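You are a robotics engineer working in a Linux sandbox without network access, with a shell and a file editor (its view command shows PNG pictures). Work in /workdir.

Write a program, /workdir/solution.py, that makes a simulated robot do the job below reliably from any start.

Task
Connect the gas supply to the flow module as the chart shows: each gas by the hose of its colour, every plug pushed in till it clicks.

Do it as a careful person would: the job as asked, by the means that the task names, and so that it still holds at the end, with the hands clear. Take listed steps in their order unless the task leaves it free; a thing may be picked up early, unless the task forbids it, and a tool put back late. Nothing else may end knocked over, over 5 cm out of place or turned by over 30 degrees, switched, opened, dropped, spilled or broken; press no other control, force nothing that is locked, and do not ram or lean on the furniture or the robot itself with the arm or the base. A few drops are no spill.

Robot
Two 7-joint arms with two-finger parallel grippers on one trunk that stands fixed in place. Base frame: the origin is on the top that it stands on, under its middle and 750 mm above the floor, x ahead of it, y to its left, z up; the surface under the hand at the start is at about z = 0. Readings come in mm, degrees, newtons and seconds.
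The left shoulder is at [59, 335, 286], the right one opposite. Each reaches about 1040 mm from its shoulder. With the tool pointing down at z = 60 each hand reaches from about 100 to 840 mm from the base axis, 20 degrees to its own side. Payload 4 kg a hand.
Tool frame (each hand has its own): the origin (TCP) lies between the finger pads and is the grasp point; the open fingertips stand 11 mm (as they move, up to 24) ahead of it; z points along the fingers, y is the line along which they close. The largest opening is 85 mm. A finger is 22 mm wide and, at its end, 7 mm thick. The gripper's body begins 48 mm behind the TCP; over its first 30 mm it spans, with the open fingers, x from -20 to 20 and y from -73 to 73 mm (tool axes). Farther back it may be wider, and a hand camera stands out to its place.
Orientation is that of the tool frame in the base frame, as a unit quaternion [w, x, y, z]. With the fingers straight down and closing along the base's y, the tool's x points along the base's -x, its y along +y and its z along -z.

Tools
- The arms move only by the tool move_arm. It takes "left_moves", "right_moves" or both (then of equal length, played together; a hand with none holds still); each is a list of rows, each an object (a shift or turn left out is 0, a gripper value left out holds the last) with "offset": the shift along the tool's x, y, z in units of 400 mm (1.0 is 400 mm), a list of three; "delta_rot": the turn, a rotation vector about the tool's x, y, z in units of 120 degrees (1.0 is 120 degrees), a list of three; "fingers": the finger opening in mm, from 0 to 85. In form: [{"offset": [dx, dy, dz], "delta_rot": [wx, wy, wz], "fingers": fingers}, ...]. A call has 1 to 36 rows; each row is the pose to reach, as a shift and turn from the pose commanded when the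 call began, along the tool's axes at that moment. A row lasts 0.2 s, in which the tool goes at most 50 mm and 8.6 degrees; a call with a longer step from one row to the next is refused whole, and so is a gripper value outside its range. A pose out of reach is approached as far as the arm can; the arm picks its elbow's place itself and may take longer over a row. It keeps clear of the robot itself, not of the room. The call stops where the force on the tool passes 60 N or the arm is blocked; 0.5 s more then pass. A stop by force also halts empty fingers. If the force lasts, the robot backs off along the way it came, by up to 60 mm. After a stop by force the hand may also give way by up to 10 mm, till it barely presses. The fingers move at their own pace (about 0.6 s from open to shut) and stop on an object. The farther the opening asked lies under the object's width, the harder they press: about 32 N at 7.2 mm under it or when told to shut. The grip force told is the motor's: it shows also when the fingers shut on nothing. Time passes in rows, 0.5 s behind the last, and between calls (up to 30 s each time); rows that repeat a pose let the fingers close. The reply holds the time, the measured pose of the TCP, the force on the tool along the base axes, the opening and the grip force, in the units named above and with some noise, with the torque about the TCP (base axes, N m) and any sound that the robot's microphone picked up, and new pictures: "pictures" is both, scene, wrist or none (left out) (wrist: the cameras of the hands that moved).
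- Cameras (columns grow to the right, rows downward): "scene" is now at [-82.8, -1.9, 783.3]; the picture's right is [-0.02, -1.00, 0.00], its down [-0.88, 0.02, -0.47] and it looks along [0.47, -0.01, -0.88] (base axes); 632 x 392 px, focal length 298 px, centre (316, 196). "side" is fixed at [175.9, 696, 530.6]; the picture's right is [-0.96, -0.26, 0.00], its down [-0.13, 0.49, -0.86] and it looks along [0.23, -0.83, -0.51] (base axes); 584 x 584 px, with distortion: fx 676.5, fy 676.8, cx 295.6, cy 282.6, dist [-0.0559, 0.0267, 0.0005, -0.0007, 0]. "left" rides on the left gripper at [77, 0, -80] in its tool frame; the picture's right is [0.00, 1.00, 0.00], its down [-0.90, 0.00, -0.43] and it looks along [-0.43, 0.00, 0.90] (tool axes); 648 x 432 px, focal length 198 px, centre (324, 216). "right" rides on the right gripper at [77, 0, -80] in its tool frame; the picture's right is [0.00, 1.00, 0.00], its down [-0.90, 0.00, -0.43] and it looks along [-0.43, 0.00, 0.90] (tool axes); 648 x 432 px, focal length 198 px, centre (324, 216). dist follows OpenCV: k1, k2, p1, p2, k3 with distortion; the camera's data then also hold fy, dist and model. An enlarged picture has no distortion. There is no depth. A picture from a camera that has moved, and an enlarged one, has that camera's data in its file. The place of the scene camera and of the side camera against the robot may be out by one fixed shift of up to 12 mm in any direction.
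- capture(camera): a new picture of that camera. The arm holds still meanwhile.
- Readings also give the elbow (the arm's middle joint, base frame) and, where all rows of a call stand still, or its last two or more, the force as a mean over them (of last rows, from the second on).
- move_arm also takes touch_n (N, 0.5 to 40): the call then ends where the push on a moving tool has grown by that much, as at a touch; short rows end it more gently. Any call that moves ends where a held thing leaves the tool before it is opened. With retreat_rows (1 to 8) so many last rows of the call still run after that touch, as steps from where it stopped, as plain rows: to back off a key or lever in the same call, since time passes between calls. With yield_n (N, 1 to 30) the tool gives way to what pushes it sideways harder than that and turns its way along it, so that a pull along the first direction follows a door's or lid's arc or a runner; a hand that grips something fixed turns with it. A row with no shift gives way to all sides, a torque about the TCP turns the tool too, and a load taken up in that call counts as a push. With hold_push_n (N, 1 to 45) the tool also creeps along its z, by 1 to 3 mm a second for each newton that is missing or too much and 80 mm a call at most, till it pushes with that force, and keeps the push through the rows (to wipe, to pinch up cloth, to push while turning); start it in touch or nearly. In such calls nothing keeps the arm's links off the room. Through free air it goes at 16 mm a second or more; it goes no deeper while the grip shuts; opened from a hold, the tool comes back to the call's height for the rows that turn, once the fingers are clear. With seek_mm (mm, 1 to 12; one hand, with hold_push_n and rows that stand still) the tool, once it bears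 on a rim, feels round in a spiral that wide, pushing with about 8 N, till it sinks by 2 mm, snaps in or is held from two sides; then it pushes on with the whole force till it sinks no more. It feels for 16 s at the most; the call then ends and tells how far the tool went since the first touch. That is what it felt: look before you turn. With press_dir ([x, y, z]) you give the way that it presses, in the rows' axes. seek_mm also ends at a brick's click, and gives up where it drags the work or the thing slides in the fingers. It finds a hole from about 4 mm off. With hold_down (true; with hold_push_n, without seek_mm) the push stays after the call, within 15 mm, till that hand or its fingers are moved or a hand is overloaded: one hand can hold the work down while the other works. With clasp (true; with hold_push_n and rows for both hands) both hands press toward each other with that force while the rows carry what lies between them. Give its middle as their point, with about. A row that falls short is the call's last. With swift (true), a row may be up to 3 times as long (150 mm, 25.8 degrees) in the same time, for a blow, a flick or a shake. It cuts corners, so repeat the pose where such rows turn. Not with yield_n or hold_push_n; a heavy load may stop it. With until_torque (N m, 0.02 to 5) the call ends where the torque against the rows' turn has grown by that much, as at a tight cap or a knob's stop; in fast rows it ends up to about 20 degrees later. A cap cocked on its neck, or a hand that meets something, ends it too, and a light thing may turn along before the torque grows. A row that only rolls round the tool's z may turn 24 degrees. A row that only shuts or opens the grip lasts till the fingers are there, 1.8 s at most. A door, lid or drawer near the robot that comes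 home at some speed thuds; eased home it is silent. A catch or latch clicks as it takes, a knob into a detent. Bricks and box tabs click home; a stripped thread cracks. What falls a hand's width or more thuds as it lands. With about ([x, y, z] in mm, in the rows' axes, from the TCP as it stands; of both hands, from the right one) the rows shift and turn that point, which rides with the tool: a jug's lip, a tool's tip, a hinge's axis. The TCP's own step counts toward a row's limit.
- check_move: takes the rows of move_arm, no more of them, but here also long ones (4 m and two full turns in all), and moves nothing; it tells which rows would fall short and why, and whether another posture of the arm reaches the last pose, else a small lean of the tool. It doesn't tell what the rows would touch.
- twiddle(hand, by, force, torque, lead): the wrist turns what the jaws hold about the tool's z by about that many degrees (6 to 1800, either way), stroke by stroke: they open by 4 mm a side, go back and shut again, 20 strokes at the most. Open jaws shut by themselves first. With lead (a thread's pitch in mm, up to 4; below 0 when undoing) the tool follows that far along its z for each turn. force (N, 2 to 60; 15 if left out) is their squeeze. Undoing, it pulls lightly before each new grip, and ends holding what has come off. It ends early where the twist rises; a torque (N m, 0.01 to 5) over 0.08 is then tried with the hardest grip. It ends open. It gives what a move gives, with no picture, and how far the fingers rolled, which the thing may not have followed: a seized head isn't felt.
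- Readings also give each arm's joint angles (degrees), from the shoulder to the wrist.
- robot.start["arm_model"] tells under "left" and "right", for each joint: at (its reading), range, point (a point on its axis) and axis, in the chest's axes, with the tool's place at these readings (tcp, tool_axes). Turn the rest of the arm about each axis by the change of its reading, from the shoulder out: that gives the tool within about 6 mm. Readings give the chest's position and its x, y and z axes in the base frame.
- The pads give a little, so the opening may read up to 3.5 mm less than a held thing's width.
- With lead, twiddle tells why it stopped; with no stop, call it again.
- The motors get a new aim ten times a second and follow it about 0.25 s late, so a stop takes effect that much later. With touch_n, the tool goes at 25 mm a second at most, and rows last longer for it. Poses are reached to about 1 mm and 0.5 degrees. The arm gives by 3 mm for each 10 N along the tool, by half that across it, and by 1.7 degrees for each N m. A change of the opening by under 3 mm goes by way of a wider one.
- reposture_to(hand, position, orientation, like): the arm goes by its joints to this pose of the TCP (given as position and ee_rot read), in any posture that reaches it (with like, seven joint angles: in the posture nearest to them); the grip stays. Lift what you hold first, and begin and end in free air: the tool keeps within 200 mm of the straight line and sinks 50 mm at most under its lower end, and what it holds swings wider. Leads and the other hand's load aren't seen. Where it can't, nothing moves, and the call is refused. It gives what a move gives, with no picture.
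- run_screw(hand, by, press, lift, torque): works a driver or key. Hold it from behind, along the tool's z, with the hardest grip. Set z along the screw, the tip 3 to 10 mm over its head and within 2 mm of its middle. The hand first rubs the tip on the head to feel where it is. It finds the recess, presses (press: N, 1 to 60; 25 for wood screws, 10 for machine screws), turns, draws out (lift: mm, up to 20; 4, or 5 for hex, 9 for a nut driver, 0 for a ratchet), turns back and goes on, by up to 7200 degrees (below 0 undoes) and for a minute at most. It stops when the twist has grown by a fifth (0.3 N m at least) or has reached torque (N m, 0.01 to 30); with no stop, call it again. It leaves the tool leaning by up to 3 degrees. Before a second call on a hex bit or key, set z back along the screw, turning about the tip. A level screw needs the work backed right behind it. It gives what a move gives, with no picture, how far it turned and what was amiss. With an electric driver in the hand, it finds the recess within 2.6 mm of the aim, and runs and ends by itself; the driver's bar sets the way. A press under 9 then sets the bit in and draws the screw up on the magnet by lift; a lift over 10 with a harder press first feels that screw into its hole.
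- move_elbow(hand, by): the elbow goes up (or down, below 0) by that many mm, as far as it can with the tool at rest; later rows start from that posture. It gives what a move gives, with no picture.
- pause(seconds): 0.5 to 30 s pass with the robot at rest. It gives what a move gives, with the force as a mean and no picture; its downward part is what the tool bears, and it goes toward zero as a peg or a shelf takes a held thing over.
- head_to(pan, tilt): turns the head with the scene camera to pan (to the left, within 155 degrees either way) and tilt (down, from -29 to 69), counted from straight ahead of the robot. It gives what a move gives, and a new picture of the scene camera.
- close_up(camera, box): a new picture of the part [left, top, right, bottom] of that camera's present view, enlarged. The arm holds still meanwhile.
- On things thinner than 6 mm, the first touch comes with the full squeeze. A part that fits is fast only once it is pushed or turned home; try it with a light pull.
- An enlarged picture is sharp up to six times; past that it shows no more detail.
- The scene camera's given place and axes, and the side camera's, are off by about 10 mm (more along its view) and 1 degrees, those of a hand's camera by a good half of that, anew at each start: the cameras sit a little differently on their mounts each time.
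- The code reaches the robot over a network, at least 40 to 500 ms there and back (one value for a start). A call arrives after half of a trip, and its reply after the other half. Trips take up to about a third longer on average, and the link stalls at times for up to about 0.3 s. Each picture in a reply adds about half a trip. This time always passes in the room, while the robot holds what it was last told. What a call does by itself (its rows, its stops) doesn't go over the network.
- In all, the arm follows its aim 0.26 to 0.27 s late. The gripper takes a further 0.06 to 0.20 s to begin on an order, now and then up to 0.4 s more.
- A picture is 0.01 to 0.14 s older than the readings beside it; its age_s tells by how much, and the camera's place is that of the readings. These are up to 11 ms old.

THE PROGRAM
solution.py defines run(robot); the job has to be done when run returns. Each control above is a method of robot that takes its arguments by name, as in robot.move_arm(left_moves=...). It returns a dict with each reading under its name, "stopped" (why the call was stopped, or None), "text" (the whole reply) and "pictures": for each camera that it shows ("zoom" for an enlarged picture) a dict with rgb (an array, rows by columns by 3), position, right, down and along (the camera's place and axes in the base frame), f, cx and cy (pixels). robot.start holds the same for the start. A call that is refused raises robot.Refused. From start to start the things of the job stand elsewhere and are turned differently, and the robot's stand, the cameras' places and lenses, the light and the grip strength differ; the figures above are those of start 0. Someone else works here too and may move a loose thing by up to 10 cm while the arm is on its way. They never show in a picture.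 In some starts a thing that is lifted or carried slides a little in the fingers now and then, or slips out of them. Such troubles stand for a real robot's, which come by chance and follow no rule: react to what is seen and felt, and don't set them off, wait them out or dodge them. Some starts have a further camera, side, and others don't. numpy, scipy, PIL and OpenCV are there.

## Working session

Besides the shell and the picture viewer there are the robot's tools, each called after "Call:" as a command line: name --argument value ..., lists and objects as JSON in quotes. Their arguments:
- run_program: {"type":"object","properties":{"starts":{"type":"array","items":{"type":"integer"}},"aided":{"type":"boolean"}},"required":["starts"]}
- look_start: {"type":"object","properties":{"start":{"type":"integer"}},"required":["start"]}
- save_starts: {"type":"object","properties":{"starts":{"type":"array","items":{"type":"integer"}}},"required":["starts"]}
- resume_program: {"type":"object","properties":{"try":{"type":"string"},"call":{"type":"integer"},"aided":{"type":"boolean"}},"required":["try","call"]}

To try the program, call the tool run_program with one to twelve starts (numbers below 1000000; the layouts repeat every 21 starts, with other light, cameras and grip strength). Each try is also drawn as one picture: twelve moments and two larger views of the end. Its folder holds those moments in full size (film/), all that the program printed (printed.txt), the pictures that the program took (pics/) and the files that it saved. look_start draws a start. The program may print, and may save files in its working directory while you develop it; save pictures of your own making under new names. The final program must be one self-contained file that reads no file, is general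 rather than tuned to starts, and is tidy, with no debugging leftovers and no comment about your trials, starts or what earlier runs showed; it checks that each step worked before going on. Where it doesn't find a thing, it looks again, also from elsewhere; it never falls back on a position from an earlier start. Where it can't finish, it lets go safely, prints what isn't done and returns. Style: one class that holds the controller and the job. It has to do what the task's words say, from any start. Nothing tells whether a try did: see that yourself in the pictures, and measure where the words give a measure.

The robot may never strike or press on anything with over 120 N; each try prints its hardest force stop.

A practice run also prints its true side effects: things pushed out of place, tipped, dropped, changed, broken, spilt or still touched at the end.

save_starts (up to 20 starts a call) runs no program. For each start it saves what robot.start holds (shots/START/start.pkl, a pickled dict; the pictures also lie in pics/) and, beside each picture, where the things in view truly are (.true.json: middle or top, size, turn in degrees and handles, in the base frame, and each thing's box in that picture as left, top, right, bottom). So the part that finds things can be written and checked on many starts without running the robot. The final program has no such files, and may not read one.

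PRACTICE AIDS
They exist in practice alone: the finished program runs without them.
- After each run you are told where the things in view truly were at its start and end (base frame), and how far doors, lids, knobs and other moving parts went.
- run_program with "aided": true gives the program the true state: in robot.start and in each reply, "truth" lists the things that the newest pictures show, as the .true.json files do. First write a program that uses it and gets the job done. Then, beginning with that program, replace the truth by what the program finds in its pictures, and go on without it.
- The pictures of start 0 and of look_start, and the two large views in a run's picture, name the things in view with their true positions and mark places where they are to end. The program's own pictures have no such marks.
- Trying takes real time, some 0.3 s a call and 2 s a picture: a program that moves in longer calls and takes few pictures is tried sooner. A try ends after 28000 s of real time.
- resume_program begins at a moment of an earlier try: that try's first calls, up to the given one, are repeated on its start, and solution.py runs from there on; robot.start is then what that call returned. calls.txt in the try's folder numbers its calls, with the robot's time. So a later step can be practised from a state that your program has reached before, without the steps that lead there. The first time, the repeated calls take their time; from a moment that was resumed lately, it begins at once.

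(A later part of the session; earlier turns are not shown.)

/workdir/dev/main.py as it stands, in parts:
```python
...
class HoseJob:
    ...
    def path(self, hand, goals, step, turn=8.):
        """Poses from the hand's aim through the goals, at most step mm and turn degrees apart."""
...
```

View /workdir/runs/014_start0/film.png

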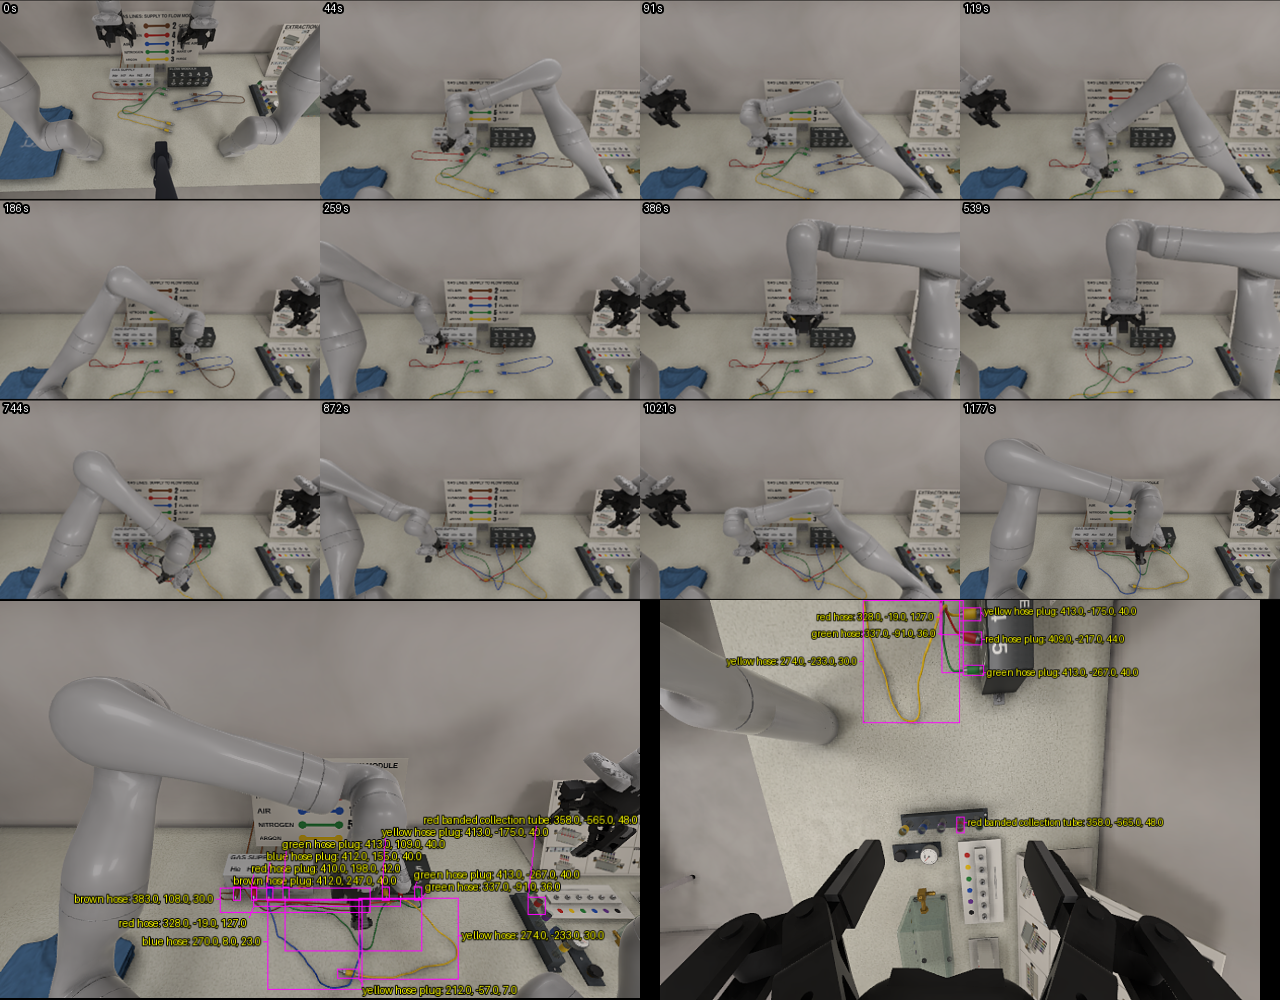

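```bash
cd /workdir/dev; for s in 1 19 5 6 8; do echo "== $s"; python lg.py ../runs/014_start$s | sed 's/the commanded pose is now[^{]*//g' | cut -c1-520; done
```

```text
== 1

60 s0l10 red(410,44,-78)>01 R r0 y-78 c1.1 d001 | ref r0 o20 c0.96 u0 | h[-0.8 1.1 17.9 7.4] OK
98 s1l9 red(454,50,-73)>13 R r54 y-24 c6.4 d003 | ref r54 o42 c6.42 u0 | grip 2.9 | ease [0.1 0.7 12.4] | LAID 308,74,149,32
130 s1l8 blue(423,-158,128)>10 R r34 y-26 c5.7 d005 | ref r34 o35 c5.68 u0 | grip 2.3 | LAID 345,-285,149,-88
166 s1l8 blue(397,-225,123)>10 L r0 y113 c1.5 d007 | ref r0 o30 c0.91 u0 | h[-0.1 1.7 20.6 6.3] OK
210 s2l7 red(373,88,9)>13 L r0 y9 c0.0 d009 | ref r0 o25 c0.00 u0 | h[0.5 1.6 15.7 16.9] OK
246 s3l7 blue(298,-204,-124)>02 R r0 y-124 c1.6 d011 | ref r0 o25 c1.03 u-18 | h[-5.2 1.1 20.3 6.5] OK
291 s4l6 green(302,-40,-131)>03 R r0 y-131 c0.4 d013 | ref r0 o20 c0.26 u0 | hNone w14.0 | LAID 262,-11,150,-90
332 s4l6 brown(292,-119,84)>11 L r0 y84 c0.5 d015 | ref r0 o25 c0.01 u0 | h[-2.1 1.6 20.4 7.6] OK
374 s5l5 brown(256,-108,85)>00 L r0 y85 c0.3 d017 | ref r0 o25 c0.01 u0 | h[-3.1 1.6 20.1 6.6] OK
414 s6l4 green(287,-36,-96)>03 R r0 y-96 c2.7 d019 | ref r0 o25 c2.91 u42 | hNone w13.8 | LAID 251,-10,150,-90
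459 s6l4 green(302,-55,-136)>03 R r0 y-136 c1.1 d021 | ref r0 o25 c1.31 u18 | ease [-8.9 -11.7 -1.] | h[-5.1 1.1 19.8 8.4] OK
503 s7l3 green(256,-22,-113)>14 R r0 y-113 c0.4 d023 | ref r0 o25 c0.00 u0 | h[-6.2 1.1 21.1 6.8] OK
542 s8l2 yellow(154,-60,-90)>04 R r0 y-90 c0.3 d025 | ref r0 o25 c0.03 u0 | h[-4.1 1.1 19.2 6.4] OK
580 s9l1 yellow(114,-65,-98)>12 R r0 y-108 c1.5 d027 | ref r0 o30 c1.45 u0 | h[-7.3 1. 20. 7.3] OK | INSPECT 0 True [0.2, 0.2, 0.0, -0.2, -0.4] d029_insp.jpg | INSPECT 1 True [0.2, 0.4, -0.4, 0.2, -0.2] d030_insp.jpg
== 19

58 s0l10 red(424,8,-104)>01 R r124 y-24 c6.1 d001 | ref r124 o35 c6.12 u0 | grip 2.7 | LAID 251,330,151,-32
96 s0l10 red(434,64,-81)>01 R r0 y-31 c4.3 d003 | ref r0 o49 c3.86 u0 | h[-0.2 -0.6 22.9 18.8] OK
129 s1l9 red(333,254,-52)>13 R r0 y-52 c1.8 d005 | ref r0 o25 c1.58 u-42 | hNone w14.4 | LAID 247,281,151,-90
167 s1l9 red(247,256,-84)>13 R r0 y-84 c0.3 d007 | ref r0 o25 c0.07 u0 | h[-1.1 -0.6 20.3 6.8] OK
206 s2l8 blue(365,-101,77)>02 L r0 y77 c1.3 d009 | ref r0 o25 c1.78 u-30 | ease [1. -4.5 -0.7] | grip 9.1 | take False
239 s2l8 blue(419,-24,90)>10 L r0 y50 c3.5 d011 | ref None
255 s2l8 blue(450,61,68)>10 L r0 y18 c4.6 d013 | ref r0 o49 c4.55 u0 | h[4.8 -0.9 18.5 17.2] OK
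288 s3l7 blue(392,96,69)>02 L r0 y69 c0.5 d015 | ref r0 o25 c0.01 u0 | h[-1.6 -1.2 19.5 6.5] | h[-1.6 -1.3 19.5 6.1] | STOP  it sank and bears again, or is held from two sides; {left: ([15.7, -0.6, 2.5, -0.4, -6. , 0.2])} {left: [-1.0 | push F['[6.2, 0.0, 2.3]'] | push T | INS True
339 s4l5 brown(248,-147,89)>11 L r0 y89 c0.3 d017 | ref r0 o25 c0.00 u0 | LAID 275,-191,150,90
376 s4l5 brown(282,-174,89)>11 L r0 y89 c0.3 d019 | ref r0 o25 c0.01 u0 | h[-0.9 -1.1 19. 7.9] OK
413 s5l4 brown(179,-83,102)>00 L r0 y102 c0.3 d021 | ref r0 o25 c0.02 u0 | h[-2.5 -1.3 19.6 7.9] OK
451 s6l4 yellow(148,-42,-61)>04 L r0 y-61 c0.2 d023 | ref r0 o30 c0.15 u0 | ease [-0.4 0.4 3.8] | LAID 162,18,148,-45
480 s6l4 yellow(167,9,-44)>04 L r0 y-44 c0.1 d025 | ref r0 o25 c0.01 u0 | h[-3. -1.3 20.8 6.] OK
513 s7l3 yellow(117,-71,-98)>12 L r0 y-78 c1.2 d027 | ref r0 o30 c0.71 u0 | ease [-1.3 1.5 -1.1] | h[-1.4 -1.3 18.9 6.7] OK
544 s8l2 green(326,-42,-94)>03 L r34 y82 c4.5 d029 | ref r34 o13 c4.45 u0 | grip 3.3 | ease [83.1 -39.6 0.2] | LAID 247,28,147,115
581 s8l1 green(272,-2,-67)>03 R r0 y-67 c4.7 d031 | ref r0 o30 c7.58 u30 | grip 14.7 | hNone w14.4 | LAID 339,5,149,-45
627 s8l2 green(348,2,0)>03 R r0 y-0 c1.0 d033 | ref r0 o25 c1.12 u30 | ease [22.4 0.2 -0.6] | h[-0.8 -0.7 20.4 7.2] OK
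660 s9l1 green(311,-20,-100)>14 R r0 y-100 c3.3 d035 | ref r0 o25 c2.71 u0 | ease [-0.7 0.8 2.9] | ease [-0.6 -1.2 2.4] | LAID 250,-69,150,-90
700 s9l1 green(248,-78,-104)>14 R r0 y-104 c0.3 d037 | ref r0 o25 c0.02 u0 | h[2.3 -0.7 18. 12.9] OK | INSPECT 0 True [0.6, 0.0, 1.2, 0.2, 0.2] d039_insp.jpg | INSPECT 1 True [0.0, 1.6, 0.4, 0.6, 0.2] d040_insp.jpg
== 5

52 s0l10 blue(362,-45,101)>10 R r0 y61 c3.7 d001 | ref r0 o39 c3.56 u0 | h[-4.9 -1.7 23. 17.6] OK
86 s1l9 red(393,74,-83)>01 R r74 y-38 c8.1 d003 | ref r74 o36 c8.09 u0 | grip 2.8 | LAID 197,1,149,42
121 s1l9 blue(319,-54,102)>02 L r0 y112 c0.7 d005 | ref r0 o30 c0.13 u0 | h[-2.4 0.6 21.1 7.3] OK
160 s2l8 brown(246,-18,123)>11 L r0 y123 c0.7 d007 | ref r0 o25 c0.01 u0 | ease [0.6 -1.1 5.] | ease [-0.8 -0.7 4.6] | LAID 306,-27,150,90
196 s2l8 brown(297,58,115)>11 L r0 y115 c0.6 d009 | ref r0 o25 c0.01 u0 | h[-4.3 0.6 21.6 6.9] OK
234 s3l7 brown(222,-28,130)>00 L r0 y130 c1.1 d011 | ref r0 o25 c0.70 u18 | ease [-0.6 4.8 -0.9] | h[-3. 0.6 20.3 7.3] OK
273 s4l6 red(272,42,-54)>01 L r0 y-54 c2.6 d013 | ref r0 o25 c2.21 u42 | h[0.1 0.5 17. 16.7] OK
306 s5l4 red(272,67,-103)>13 R r0 y-103 c2.7 d015 | ref r0 o25 c2.19 u-30 | h[-4. -1.7 18.5 6.2] OK
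346 s6l4 yellow(158,80,-125)>04 R r0 y-125 c1.5 d017 | ref r0 o25 c0.95 u30 | ease [-16.6 -25.1 -0.7] | h[-0.6 -1.8 17.5 6.7] OK
386 s7l3 yellow(225,44,-120)>12 R r0 y-120 c6.0 d019 | ref r0 o25 c5.55 u30 | ease [-15.6 -23.8 4.5] | ease [-2.3 -0.6 5.] | ease [0.8 -0.2 4.2] | LAID 288,14,152,-45
422 s7l3 yellow(287,8,-55)>12 R r0 y-55 c0.4 d021 | ref r0 o25 c0.00 u0 | h[0.8 -1.7 19.1 9.9] OK
454 s8l2 green(271,-18,-151)>03 R r0 y-131 c2.3 d023 | ref r0 o35 c1.27 u0 | h[1.4 -1.5 16.7 4.5] OK
489 s9l1 green(234,14,-86)>14 R r0 y-86 c1.6 d025 | ref r0 o25 c1.25 u-30 | ease [0.2 17.6 -0.6] | h[-3.4 -1.7 18.9 7.] OK | INSPECT 0 True [0.4, -0.2, 0.0, -0.2, 0.0] d027_insp.jpg | INSPECT 1 True [0.0, 0.8, 0.0, 0.4, 0.0] d028_insp.jpg
== 6

52 s0l10 green(360,25,-96)>03 R r0 y-66 c2.9 d001 | ref r0 o34 c2.68 u0 | h[-1. -0.2 21.1 17.1] OK
86 s1l9 green(326,24,-99)>14 R r0 y-99 c0.5 d003 | ref r0 o25 c0.12 u0 | h[0.6 -0.2 19.4 6.6] OK
122 s2l8 blue(378,-68,102)>02 L r124 y34 c8.7 d005 | ref r124 o42 c8.67 u0 | grip 1.3 | ease [120.3 -5. 0.2] | STOP None  {left: ([11.1, 1.4, -4.2, 1. , 0.9, 0.2])} {left: [15.6, -2.7, -8.1]} | LAID 229,-188,145,3
159 s2l7 blue(350,-118,25)>02 L r0 y25 c0.3 d007 | ref r0 o20 c0.25 u0 | h[-3.7 -0.9 21.1 6.5] OK
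191 s3l6 blue(332,-66,4)>10 L r0 y4 c0.7 d009 | ref r0 o25 c0.70 u18 | hNone w13.6 | LAID 298,-131,150,0
219 s3l6 blue(307,-126,-20)>10 L r0 y-20 c0.1 d011 | ref r0 o25 c0.02 u0 | h[-1.4 -0.9 19. 6.6] OK
246 s4l5 yellow(212,-14,-151)>04 R r0 y-151 c1.6 d013 | ref r0 o25 c0.66 u18 | h[3.2 -0.2 18.7 7.7] OK
290 s5l4 yellow(156,59,-145)>12 R r0 y-145 c0.5 d015 | ref r0 o25 c0.01 u0 | h[2.3 -0.2 19.3 8.1] OK
329 s6l3 red(208,-56,-122)>01 R r0 y-122 c2.4 d017 | ref r0 o20 c2.46 u-30 | h[-7.1 -0.3 22.2 6.6] OK
368 s7l2 red(251,-51,-138)>13 R r0 y-158 c2.8 d019 | ref r0 o25 c3.49 u42 | grip 6.8 | take False
400 s7l2 red(278,-32,-138)>13 R r0 y-138 c4.6 d021 | ref r0 o20 c2.56 u-42 | h[-8.8 -0.2 21.4 7.1] OK
440 s8l1 brown(177,-190,76)>11 L r0 y86 c2.3 d023 | ref r0 o25 c1.23 u42 | grip 22.9 | take False
473 s8l2 brown(192,-213,89)>11 L r0 y89 c3.3 d025 | ref r0 o25 c2.97 u30 | grip 22.4 | take False
503 s8l2 brown(193,-225,89)>11 L r0 y89 c3.6 d027 | ref r0 o25 c3.25 u30 | grip 21.1 | take False
533 s8l2 brown(196,-232,79)>11 L r0 y79 c3.0 d029 | ref r0 o25 c2.81 u18 | grip 20.9 | take False
562 s8l2 brown(199,-234,81)>11 L r0 y81 c4.8 d031 | ref r0 o30 c4.84 u18 | grip 20.1 | take False
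591 s8l2 brown(202,-240,83)>11 L r0 y83 c3.8 d033 | ref r0 o25 c3.55 u42 | grip 20.4 | take False
622 s8l2 brown(205,-244,82)>11 L r0 y82 c4.9 d035 | ref r0 o25 c4.45 u18 | grip 21.0 | take False
651 s8l2 brown(224,-190,84)>11 L r0 y84 c2.7 d037 | ref r0 o25 c1.36 u-42 | ease [2.4 -19.1 2.2] | grip 2.0 | STOP None  {left: ([7.8, -3.8, 3.3, 0.6, -1. , -0.9])} {left: [0.1, 0.1, -0.2]} | STOP None  {left: ([-8.1, 3.3, -4.3, -0.5, 1.4, 1.5])} {left: [1.1, -0.5, -0.4]} | take False
680 s8l2 brown(245,-132,79)>11 L r0 y79 c0.9 d039 | ref r0 o25 c0.74 u18 | ease [58.7 -38.8 0.1] | ease [0.3 0.4 2.2] | LAID 228,-161,148,86
712 s8l2 brown(190,-140,81)>11 L r0 y81 c0.8 d041 | ref r0 o20 c0.26 u0 | h[-4.5 -0.8 19.6 7.5] OK
747 s9l1 brown(226,-131,109)>00 L r0 y109 c3.3 d043 | ref r0 o30 c2.76 u18 | ease [-2.9 8.8 -1.1] | grip 16.0 | hNone w16.0 | ease [23. -3.8 -2.6] | ease [2.6 0.3 1.8] | LAID 206,-154,150,95
788 s9l1 brown(216,-136,130)>00 L r0 y110 c2.2 d045 | ref r0 o35 c1.78 u0 | h[-2.6 -0.9 15.9 4.1] OK | INSPECT 0 True [0.2, 0.0, 0.0, 0.6, -0.2] d047_insp.jpg | push F['[1.8, -0.1, -0.1]'] | PRESS (1, 4) 2.0000000000000044 | INSPECT 1 False [0.0, 0.4, 0.4, 0.2, 2.0] d048_insp.jpg
== 8

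64 s0l10 blue(365,-62,49)>10 R r0 y39 c0.3 d001 | ref r0 o30 c0.16 u0 | h[0.3 2.2 19.2 6.7] OK
104 s1l9 blue(334,-36,48)>02 R r0 y48 c0.5 d003 | ref r0 o25 c0.39 u0 | h[0.2 2.2 19.3 6.9] OK
142 s2l8 red(347,78,-91)>01 R r0 y-91 c0.3 d005 | ref r0 o25 c0.01 u0 | h[-4.6 2.2 20.1 6.] OK
186 s3l7 green(260,10,-89)>14 R r0 y-89 c0.9 d007 | ref r0 o20 c0.35 u0 | h[-4. 2.1 20.7 6.7] OK
230 s4l6 green(304,-38,-180)>03 R r34 y-2 c3.8 d009 | ref r34 o28 c3.83 u0 | grip 3.1 | ease [1. 1. 3.8] | LAID 223,67,150,79
266 s4l6 green(204,34,-119)>03 R r0 y-119 c1.7 d011 | ref r0 o25 c2.55 u42 | hNone w13.9 | LAID 279,72,150,-90
311 s4l6 green(283,75,-100)>03 R r0 y-90 c0.4 d013 | ref r0 o30 c0.67 u0 | grip 15.8 | hNone w15.5 | LAID 320,86,150,-90
356 s4l6 green(324,77,-94)>03 R r0 y-94 c2.3 d015 | ref r0 o25 c1.05 u42 | h[-4.5 2.1 22. 6.5] OK
401 s5l5 yellow(188,128,-30)>12 R r0 y-30 c0.9 d017 | ref r0 o30 c1.40 u0 | h[-8.2 2.2 21.6 6.4] OK
441 s6l4 brown(215,150,102)>11 L r0 y102 c1.8 d019 | ref r0 o25 c1.17 u18 | ease [-4.8 16.7 -0.9] | h[1.5 0.7 18.7 7.7] OK
489 s7l3 brown(153,30,158)>00 L r0 y158 c1.9 d021 | ref r0 o25 c1.34 u-30 | h[-6.7 0.7 20.2 6.5] OK
538 s8l2 yellow(75,-148,-135)>04 R r0 y-125 c2.1 d023 | ref r0 o30 c1.31 u0 | h[-1.7 2.2 21.6 18.2] OK
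587 NEXT seated 9 loose 1 None d025_map.jpg
594 NEXT seated 9 loose 1 None d026_map.jpg | INSPECT 0 True [0.8, 0.6, 0.8, 0.2, 0.2] d027_insp.jpg | INSPECT 1 True [-0.2, 0.0, -0.2, None, 0.2] d028_insp.jpg
613 s9l1 red(391,176,-95)>13 L r204 y-3 c8.1 d029 | ref r204 o28 c8.14 u0 | grip 2.9 | LAID 244,117,150,36
659 s9l1 red(432,-16,-41)>13 L r54 y-2 c6.9 d031 | ref r54 o28 c6.90 u0 | grip 3.2 | ease [92.5 38.1 1.9] | LAID 201,-72,146,31
698 s9l1 red(291,-17,44)>13 L r0 y54 c3.5 d033 | ref r0 o30 c2.89 u30 | hNone w13.4 | ease [69.4 1.8 -0.7] | LAID 248,-50,148,68
738 s9l1 red(249,-42,58)>13 L r0 y68 c6.8 d035 | ref r0 o20 c5.12 u-30 | ease [-13.2 -26.9 3.1] | ease [-1.5 -5.4 3.] | grip 2.6 | take False
768 s9l1 red(260,-18,70)>13 L r0 y50 c3.3 d037 | ref r0 o35 c3.87 u42 | grip 6.6 | take False
797 NEXT seated 9 loose 0 None d039_map.jpg
805 NEXT seated 9 loose 0 None d040_map.jpg | INSPECT 0 True [0.4, 0.0, 0.4, 0.0, 0.0] d041_insp.jpg | INSPECT 1 True [0.0, 0.8, 0.6, None, 0.0] d042_insp.jpg
823 s9l1 red(186,-102,-90)>13 L r44 y68 c4.1 d043 | ref r44 o20 c4.11 u0 | grip 3.3 | LAID 152,52,150,102
863 s9l1 red(215,-8,-23)>13 L r0 y-33 c2.2 d045 | ref r0 o25 c2.04 u-30 | grip 12.9 | hNone w2.3 | ease [4.5 1.6 -1.5] | LAID 186,-23,149,-90
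898 s9l1 red(223,-2,-22)>13 L r0 y-32 c3.9 d047 | ref r0 o25 c3.69 u-42 | grip 2.8 | take False
```

```bash
cd /workdir/dev; cat mm.py nn.py; python mm.py 014_start0 29 31 33 35 43 47; ls ../runs/014_start0 | head -80 | tr '\n' ' '; ls ../runs/014_start0/film
```

```text
import sys,cv2,glob,numpy as np
ims=[]; W=int(sys.argv[1][2:]) if sys.argv[1].startswith('-w') else 400; H=W*350//530; cols=1600//W
for n in sys.argv[1+sys.argv[1].startswith('-w'):]:
    if not n.isdigit(): run=n if '/' in n else '../runs/'+n; continue
    f=glob.glob(f'{run}/d{int(n):03d}_*')[0]; im=cv2.imread(f)
    if 'map' in f: im=im[:,150:-150]
    k=min(W/im.shape[1],H/im.shape[0]); im=cv2.resize(im,None,fx=k,fy=k,interpolation=cv2.INTER_AREA)[:H,:W]
    o=np.zeros((H,W,3),np.uint8); o[:im.shape[0],:im.shape[1]]=im
    cv2.putText(o,run.split('start')[-1]+':'+n,(4,H-8),0,.5,(255,0,255),2); ims.append(o)
while len(ims)%cols: ims.append(ims[0]*0)
cv2.imwrite('/tmp/a.png',np.vstack([np.hstack(ims[i:i+cols]) for i in range(0,len(ims),cols)]))
import sys,cv2,glob,numpy as np
ims=[]; W=200; cols=8
for n in sys.argv[1:]:
    if not n.isdigit(): run='../runs/'+n; continue
    f=glob.glob(f'{run}/d{int(n):03d}_*')[0]; im=cv2.imread(f); c=im.shape[0]//2; im=im[c-100:c+100,c-100:c+100].copy()
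    cv2.putText(im,run.split('start')[-1]+':'+n,(4,W-8),0,.5,(255,0,255),2); ims.append(im)
while len(ims)%cols: ims.append(ims[0]*0)
cv2.imwrite('/tmp/a.png',np.vstack([np.hstack(ims[i:i+cols]) for i in range(0,len(ims),cols)]))
calls.txt d001_map.jpg d002_near.jpg d003_map.jpg d004_near.jpg d005_map.jpg d006_near.jpg d007_map.jpg d008_near.jpg d009_map.jpg d010_near.jpg d011_map.jpg d012_near.jpg d013_map.jpg d014_near.jpg d015_map.jpg d016_near.jpg d017_map.jpg d018_near.jpg d019_map.jpg d020_near.jpg d021_map.jpg d022_near.jpg d023_map.jpg d024_near.jpg d025_map.jpg d026_near.jpg d027_map.jpg d028_near.jpg d029_map.jpg d030_near.jpg d031_map.jpg d032_near.jpg d033_map.jpg d034_near.jpg d035_map.jpg d036_near.jpg d037_map.jpg d038_near.jpg d039_map.jpg d040_near.jpg d041_map.jpg d042_near.jpg d043_map.jpg d044_near.jpg d045_map.jpg d046_near.jpg d047_map.jpg d048_near.jpg film film.png log.txt pics printed.txt solution.py top001.pkl top003.pkl top005.pkl top007.pkl top009.pkl top011.pkl top013.pkl top015.pkl top017.pkl top019.pkl top021.pkl top023.pkl top025.pkl top027.pkl top029.pkl top031.pkl top033.pkl top035.pkl top037.pkl top039.pkl top041.pkl top043.pkl top045.pkl top047.pkl 00_0s.png
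01_44s.png
02_91s.png
03_119s.png
04_186s.png
05_259s.png
06_386s.png
07_539s.png
08_744s.png
09_872s.png
10_1021s.png
11_1177s.png
```

View /tmp/a.png

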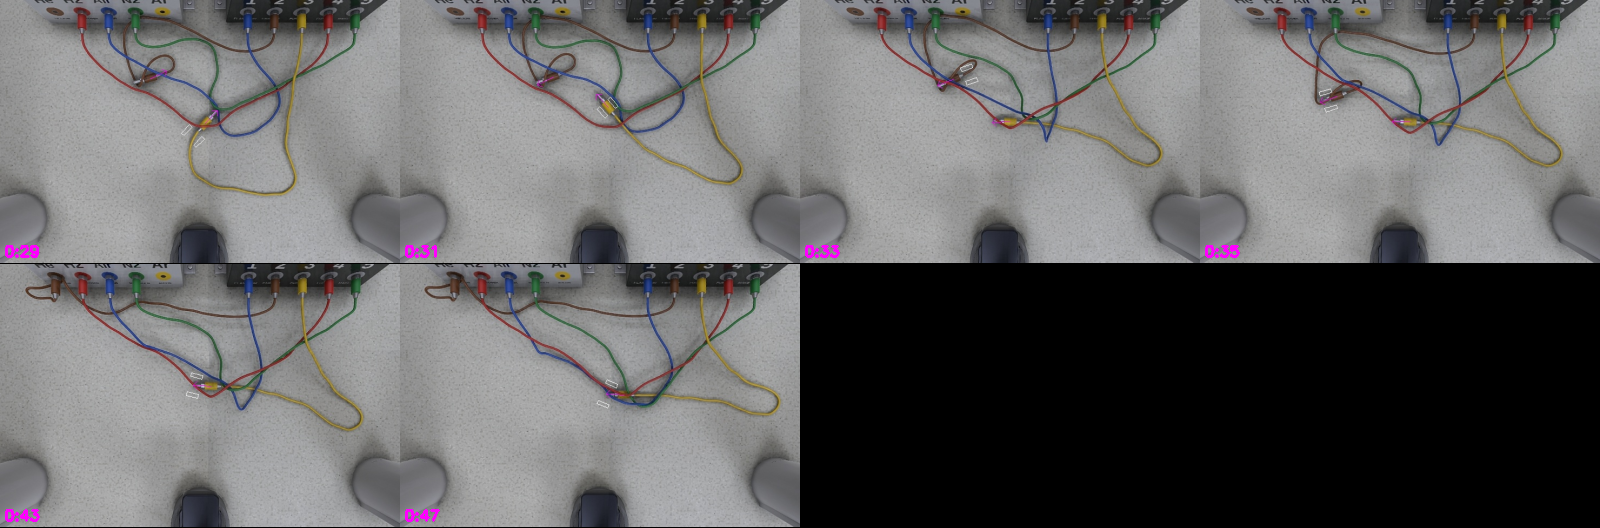

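```bash
cd /workdir/dev; tail -12 ../runs/014_start0/log.txt | cut -c1-330; tail -14 ../runs/014_start0/calls.txt | cut -c1-200; ls ../runs/014_start0/pics | tail -8; python - <<'E'
import cv2,glob,numpy as np
fs=sorted(glob.glob('../runs/014_start0/pics/*.png'))[-2:]
a=cv2.imread('../runs/014_start0/film/11_1177s.png'); print(a.shape)
ims=[cv2.resize(cv2.imread(f),(600,400)) for f in fs]
h,w=a.shape[:2]
cv2.imwrite('/tmp/a.png',np.hstack(ims+[cv2.resize(a[int(h*.5):int(h*.95),int(w*.45):int(w*.78)],(460,400))]))
E
```

```text
[1145] NEXT seated 9 loose 1 yellow at [223.7 -44.5] yaw 87 sc 1.24 -> (0, 4) left reach 0 pose [222.7 -46.8  24.9  67.    8.    0. ] open 35 cost 5.62 run 30 d047_map.jpg
[1155]  refined yellow at [223.9 -45. ] yaw 85 sc 1.31 -> (0, 4) left reach 0 pose [222.9 -47.3  24.9  65.2   8.    0. ] open 35 cost 5.23 run 42 d048_near.jpg
[1162]  grip 14.2
[1162]  take True
[1165]  hold None exp [-1.3 -0.  19.4  8. ] w 14.2
[1168]    play STOP stopped in row 4 (left hand): the force on the tool changed by as much as was asked; the commanded pose now li heard None {'left': array([ 29.2, -21.5,  -1.2, -17.9,   0.1,  -0.7])} {'left': [2.9, 0.3, -1.5]}
[1168]  ease [ 29.2 -21.5  -1.2]
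[1171]    play STOP stopped in row 5 (left hand): the force on the tool changed by as much as was asked; the commanded pose now li heard None {'left': array([ 0.5,  0.2,  0.8, -0.3, -0.2,  0.2])} {'left': [1.0, 1.2, -0.4]}
[1171]  ease [0.5 0.2 0.8]
[1175]    play STOP None heard None {'left': array([ 7.6,  3.6, -1.9,  0.9,  0.4, -0.3])} {'left': [13.8, 1.6, -8.3]}
[1175]  LAID [215.7 -70.1 147.8  72.7   8.3  -0.9]
[1176]    play STOP stopped in row 6 (left hand): the force on the tool passed its limit at 73 N (the readings are from after the  heard None {'left': array([-100.9, -560.5, -118.5,    0.7,   15.6,   -3.3]), 'right': array([ 0.4,  1.5, -0.2,  0.2,  0. ,  0. ])} {'left': [10.1, -0.5, -16.1], 'right': [1.2, 0.2, 1.0]}
549 1154.9 s close_up
550 1155.6 s check_move
551 1157.1 s move_arm
552 1161.1 s move_arm
553 1162.4 s move_arm
554 1164.6 s move_arm
555 1164.8 s close_up
556 1166.6 s move_arm
557 1168.2 s move_arm
558 1169.5 s move_arm
559 1171.3 s move_arm
560 1172.7 s move_arm
561 1174.6 s move_arm
562 1176.4 s move_arm
598_zoom.json
598_zoom.png
599_zoom.json
599_zoom.png
602_zoom.json
602_zoom.png
608_zoom.json
608_zoom.png
(400, 640, 3)
```

View /tmp/a.png

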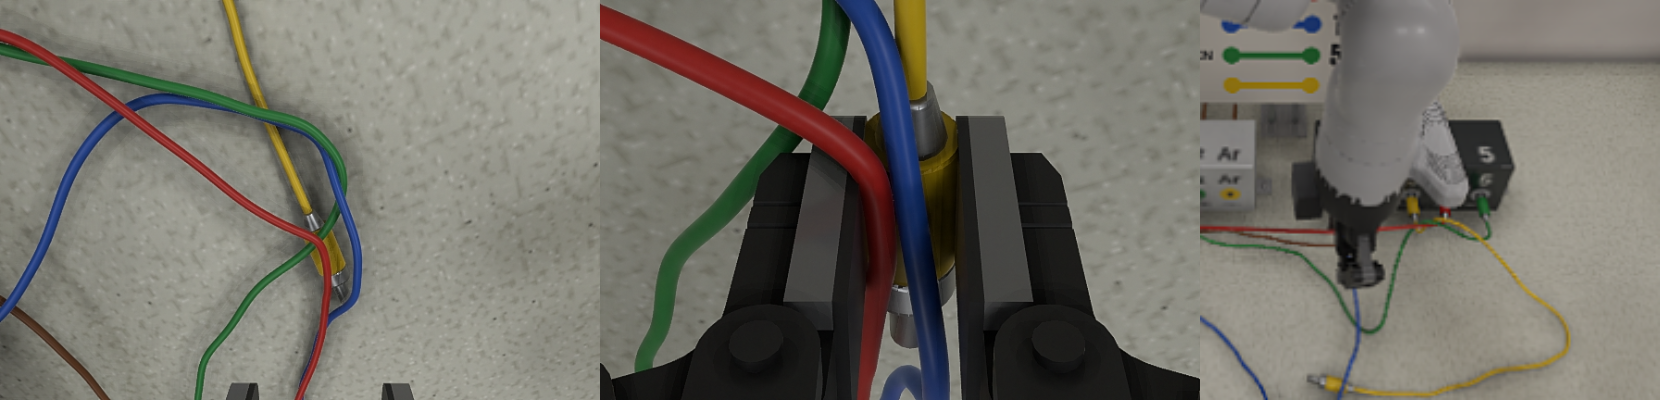

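```bash
cd /workdir/dev; cat ../runs/014_start0/pics/608_zoom.json; echo; cat at.py; grep -c close_up ../runs/014_start0/calls.txt; ls ../runs/014_start0/pics/*zoom.png | wc -l
```

```text
{"position": [176.5, -154.3, 161.7], "right": [-0.9102, 0.4143, -0.0026], "down": [0.3424, 0.7556, 0.5584], "along": [0.2333, 0.5074, -0.8296], "f": 941.6, "cx": 347.7, "cy": -19.0, "age_s": 0.122}
import sys,re,os,glob
# pictures of close_ups between two times
run,a,b=sys.argv[1],float(sys.argv[2]),float(sys.argv[3])
Z=sorted(glob.glob(run+'/pics/*_zoom.png'),key=lambda f:int(os.path.basename(f).split('_')[0]))
T=[float(l.split()[1]) for l in open(run+'/calls.txt') if l.split()[3]=='close_up']
for f,t in zip(Z,T):
    if a<=t<=b: print(f)
165
165
```

```bash
cd /workdir/dev; cat > st.py <<'E'
# st.py RUNNAME n n ... : for each near picture number: the near map, and the following hold picture
import sys,re,os,glob,cv2,numpy as np
tiles=[]
for n in sys.argv[1:]:
    if not n.isdigit():
        run='../runs/'+n
        Z=sorted(glob.glob(run+'/pics/*_zoom.png'),key=lambda f:int(os.path.basename(f).split('_')[0]))
        T=[float(l.split()[1]) for l in open(run+'/calls.txt') if l.split()[3]=='close_up']
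        L=open(run+'/log.txt').read().split('\n'); continue
    k=[i for i,l in enumerate(L) if f'd{int(n):03d}_near' in l][0]; t=float(re.match(r'\[(\d+)',L[k])[1])
    im=cv2.imread(glob.glob(f'{run}/d{int(n):03d}_*')[0]); c=im.shape[0]//2; im=im[c-100:c+100,c-100:c+100].copy()
    cv2.putText(im,run.split('start')[-1]+':'+n,(4,192),0,.5,(255,0,255),2)
    h=np.zeros((200,200,3),np.uint8)
    for l in L[k+1:]:
        if 'NEXT' in l: break
        if ' hold ' in l:
            th=float(re.match(r'\[(\d+)',l)[1]); j=int(np.argmin(np.abs(np.array(T)-th)))
            if abs(T[j]-th)<1.5: z=cv2.imread(Z[j]); h=cv2.resize(z[:,108:-108],(200,200),interpolation=cv2.INTER_AREA)
            break
    tiles.append(np.hstack([im,h]))
while len(tiles)%4: tiles.append(tiles[0]*0)
cv2.imwrite('/tmp/a.png',np.vstack([np.hstack(tiles[i:i+4]) for i in range(0,len(tiles),4)]))
E
python st.py 014_start0 6 10 12 14 18 36 014_start1 14 20 014_start19 6 18 24 014_start5 8 014_start6 10 014_start8 12 14 34
```

```text
(no output)
```

View /tmp/a.png

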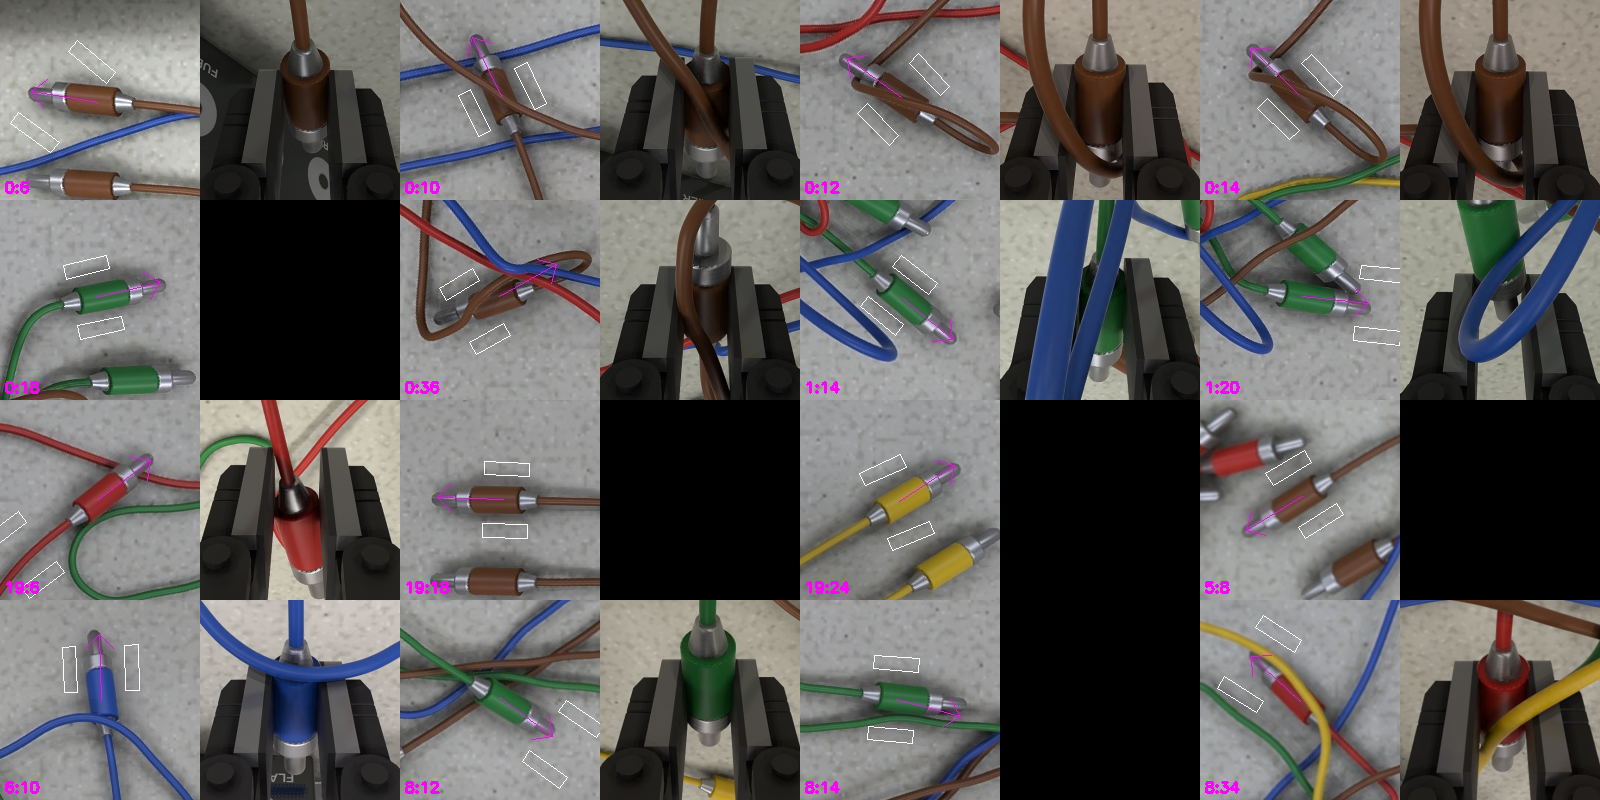

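```bash
cd /workdir/dev; for p in "0 d018" "19 d018" "19 d024" "5 d008" "8 d014"; do set -- $p; grep -A7 "$2_near" ../runs/014_start$1/log.txt | sed 's/the force on the tool changed by.*heard//' | cut -c1-230; echo; done
```

```text
[473]  refined green at [332.5  35.6] yaw -77 sc 1.64 -> (0, 3) right reach 0 pose [332.   38.   24.9 -76.8   8.    0. ] open 25 cost 0.01 run 0 d018_near.jpg
[479]  grip 14.4
[479]  take True
[490]    play STOP stopped in row 5 (right hand):  None {'right': array([ 0.2,  0.5,  1.8, -0.2, -0.1,  0. ])} {'right': [-0.4, -0.1, 0.6]}
[490]  ease [0.2 0.5 1.8]
[494]  LAID [320.  -10.4 149.8 -90.2   7.9   0. ]
[501] NEXT seated 3 loose 7 green at [322.4 -13.5] yaw -97 sc 1.69 -> (0, 3) right reach 0 pose [322.7 -11.   24.9 -96.6   8.    0. ] open 25 cost 0.32 run 0 d019_map.jpg
[513]  refined green at [324.  -12.9] yaw -97 sc 1.64 -> (0, 3) right reach 0 pose [324.4 -10.5  24.9 -97.2   8.    0. ] open 25 cost 0.00 run 0 d020_near.jpg

[350]  refined brown at [ 247.7 -148.7] yaw 88 sc 1.59 -> (1, 1) left reach 0 pose [ 247.6 -151.2   24.9   88.2    8.     0. ] open 25 cost 0.00 run 0 d018_near.jpg
[356]  grip 14.0
[356]  take True
[368]  LAID [ 275.1 -190.6  149.7   90.1    8.     0.1]
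[376] NEXT seated 4 loose 5 brown at [ 282.1 -174.5] yaw 89 sc 1.62 -> (1, 1) left reach 0 pose [ 282.1 -177.    24.9   89.4    8.     0. ] open 25 cost 0.30 run 0 d019_map.jpg
[387]  refined brown at [ 282.4 -176.2] yaw 87 sc 1.61 -> (1, 1) left reach 0 pose [ 282.3 -178.7   24.9   87.     8.     0. ] open 25 cost 0.01 run 0 d020_near.jpg
[392]  grip 13.5
[392]  take True

[458]  refined yellow at [146.7 -41.9] yaw -57 sc 1.57 -> (0, 4) left reach 0 pose [145.7 -39.5  24.9 -67.    8.    0. ] open 30 cost 0.15 run 0 d024_near.jpg
[463]  grip 14.1
[463]  take True
[472]    play STOP stopped in row 5 (left hand):  None {'left': array([-0.4,  0.4,  3.8,  0.1, -0.2, -0.1])} {'left': [0.1, 0.4, 1.7]}
[472]  ease [-0.4  0.4  3.8]
[475]  LAID [161.6  17.6 147.7 -44.9   7.9  -0.1]
[480] NEXT seated 6 loose 4 yellow at [166.9   8.9] yaw -44 sc 1.64 -> (0, 4) left reach 0 pose [165.1  10.6  24.9 -43.8   8.    0. ] open 25 cost 0.15 run 0 d025_map.jpg
[488]  refined yellow at [166.1   8.7] yaw -47 sc 1.60 -> (0, 4) left reach 0 pose [164.4  10.5  24.9 -47.4   8.    0. ] open 25 cost 0.01 run 0 d026_near.jpg

[172]  refined brown at [247.9 -19. ] yaw 121 sc 1.59 -> (1, 1) left reach 0 pose [249.2 -21.1  24.9 121.2   8.    0. ] open 25 cost 0.01 run 0 d008_near.jpg
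[176]    play STOP stopped in row 7 (left hand):  None {'left': array([ 0.6, -1.1,  5. , -0. ,  0.2, -0. ])} {'left': [-0.8, 0.0, 1.4]}
[176]  ease [ 0.6 -1.1  5. ]
[177]  grip 13.6
[177]  take True
[186]    play STOP stopped in row 5 (left hand):  None {'left': array([-0.8, -0.7,  4.6, -0.1,  0.2,  0.3])} {'left': [-0.8, -0.1, 1.4]}
[186]  ease [-0.8 -0.7  4.6]
[189]  LAID [305.8 -26.7 150.2  90.    8.    0.2]

[324]  refined green at [283.8  76.7] yaw -105 sc 1.47 -> (0, 3) right reach 0 pose [284.   79.2  24.9 -95.    8.    0. ] open 30 cost 0.67 run 0 d014_near.jpg
[335]  grip 15.8
[335]  take True
[337]  hold None exp [-0.2  0.  18.6  7.9] w 15.5
[348]  LAID [320.4  86.2 149.9 -89.6   7.6   0.1]
[356] NEXT seated 4 loose 6 green at [324.4  76.9] yaw -94 sc 1.63 -> (0, 3) right reach 0 pose [324.6  79.4  24.9 -93.6   8.    0. ] open 25 cost 2.31 run 0 d015_map.jpg
[369]  refined green at [325.1  78.6] yaw -93 sc 1.61 -> (0, 3) right reach 0 pose [325.2  81.1  24.9 -93.    8.    0. ] open 25 cost 1.05 run 42 d016_near.jpg
[377]  grip 14.4
```

```bash
cd /workdir/dev; python mm.py 014_start6 21 23 25 35 37 39 43 45 014_start8 5 7 9 17 23 25 29 31 33 35 39 43 45 47
```

```text
(no output)
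```

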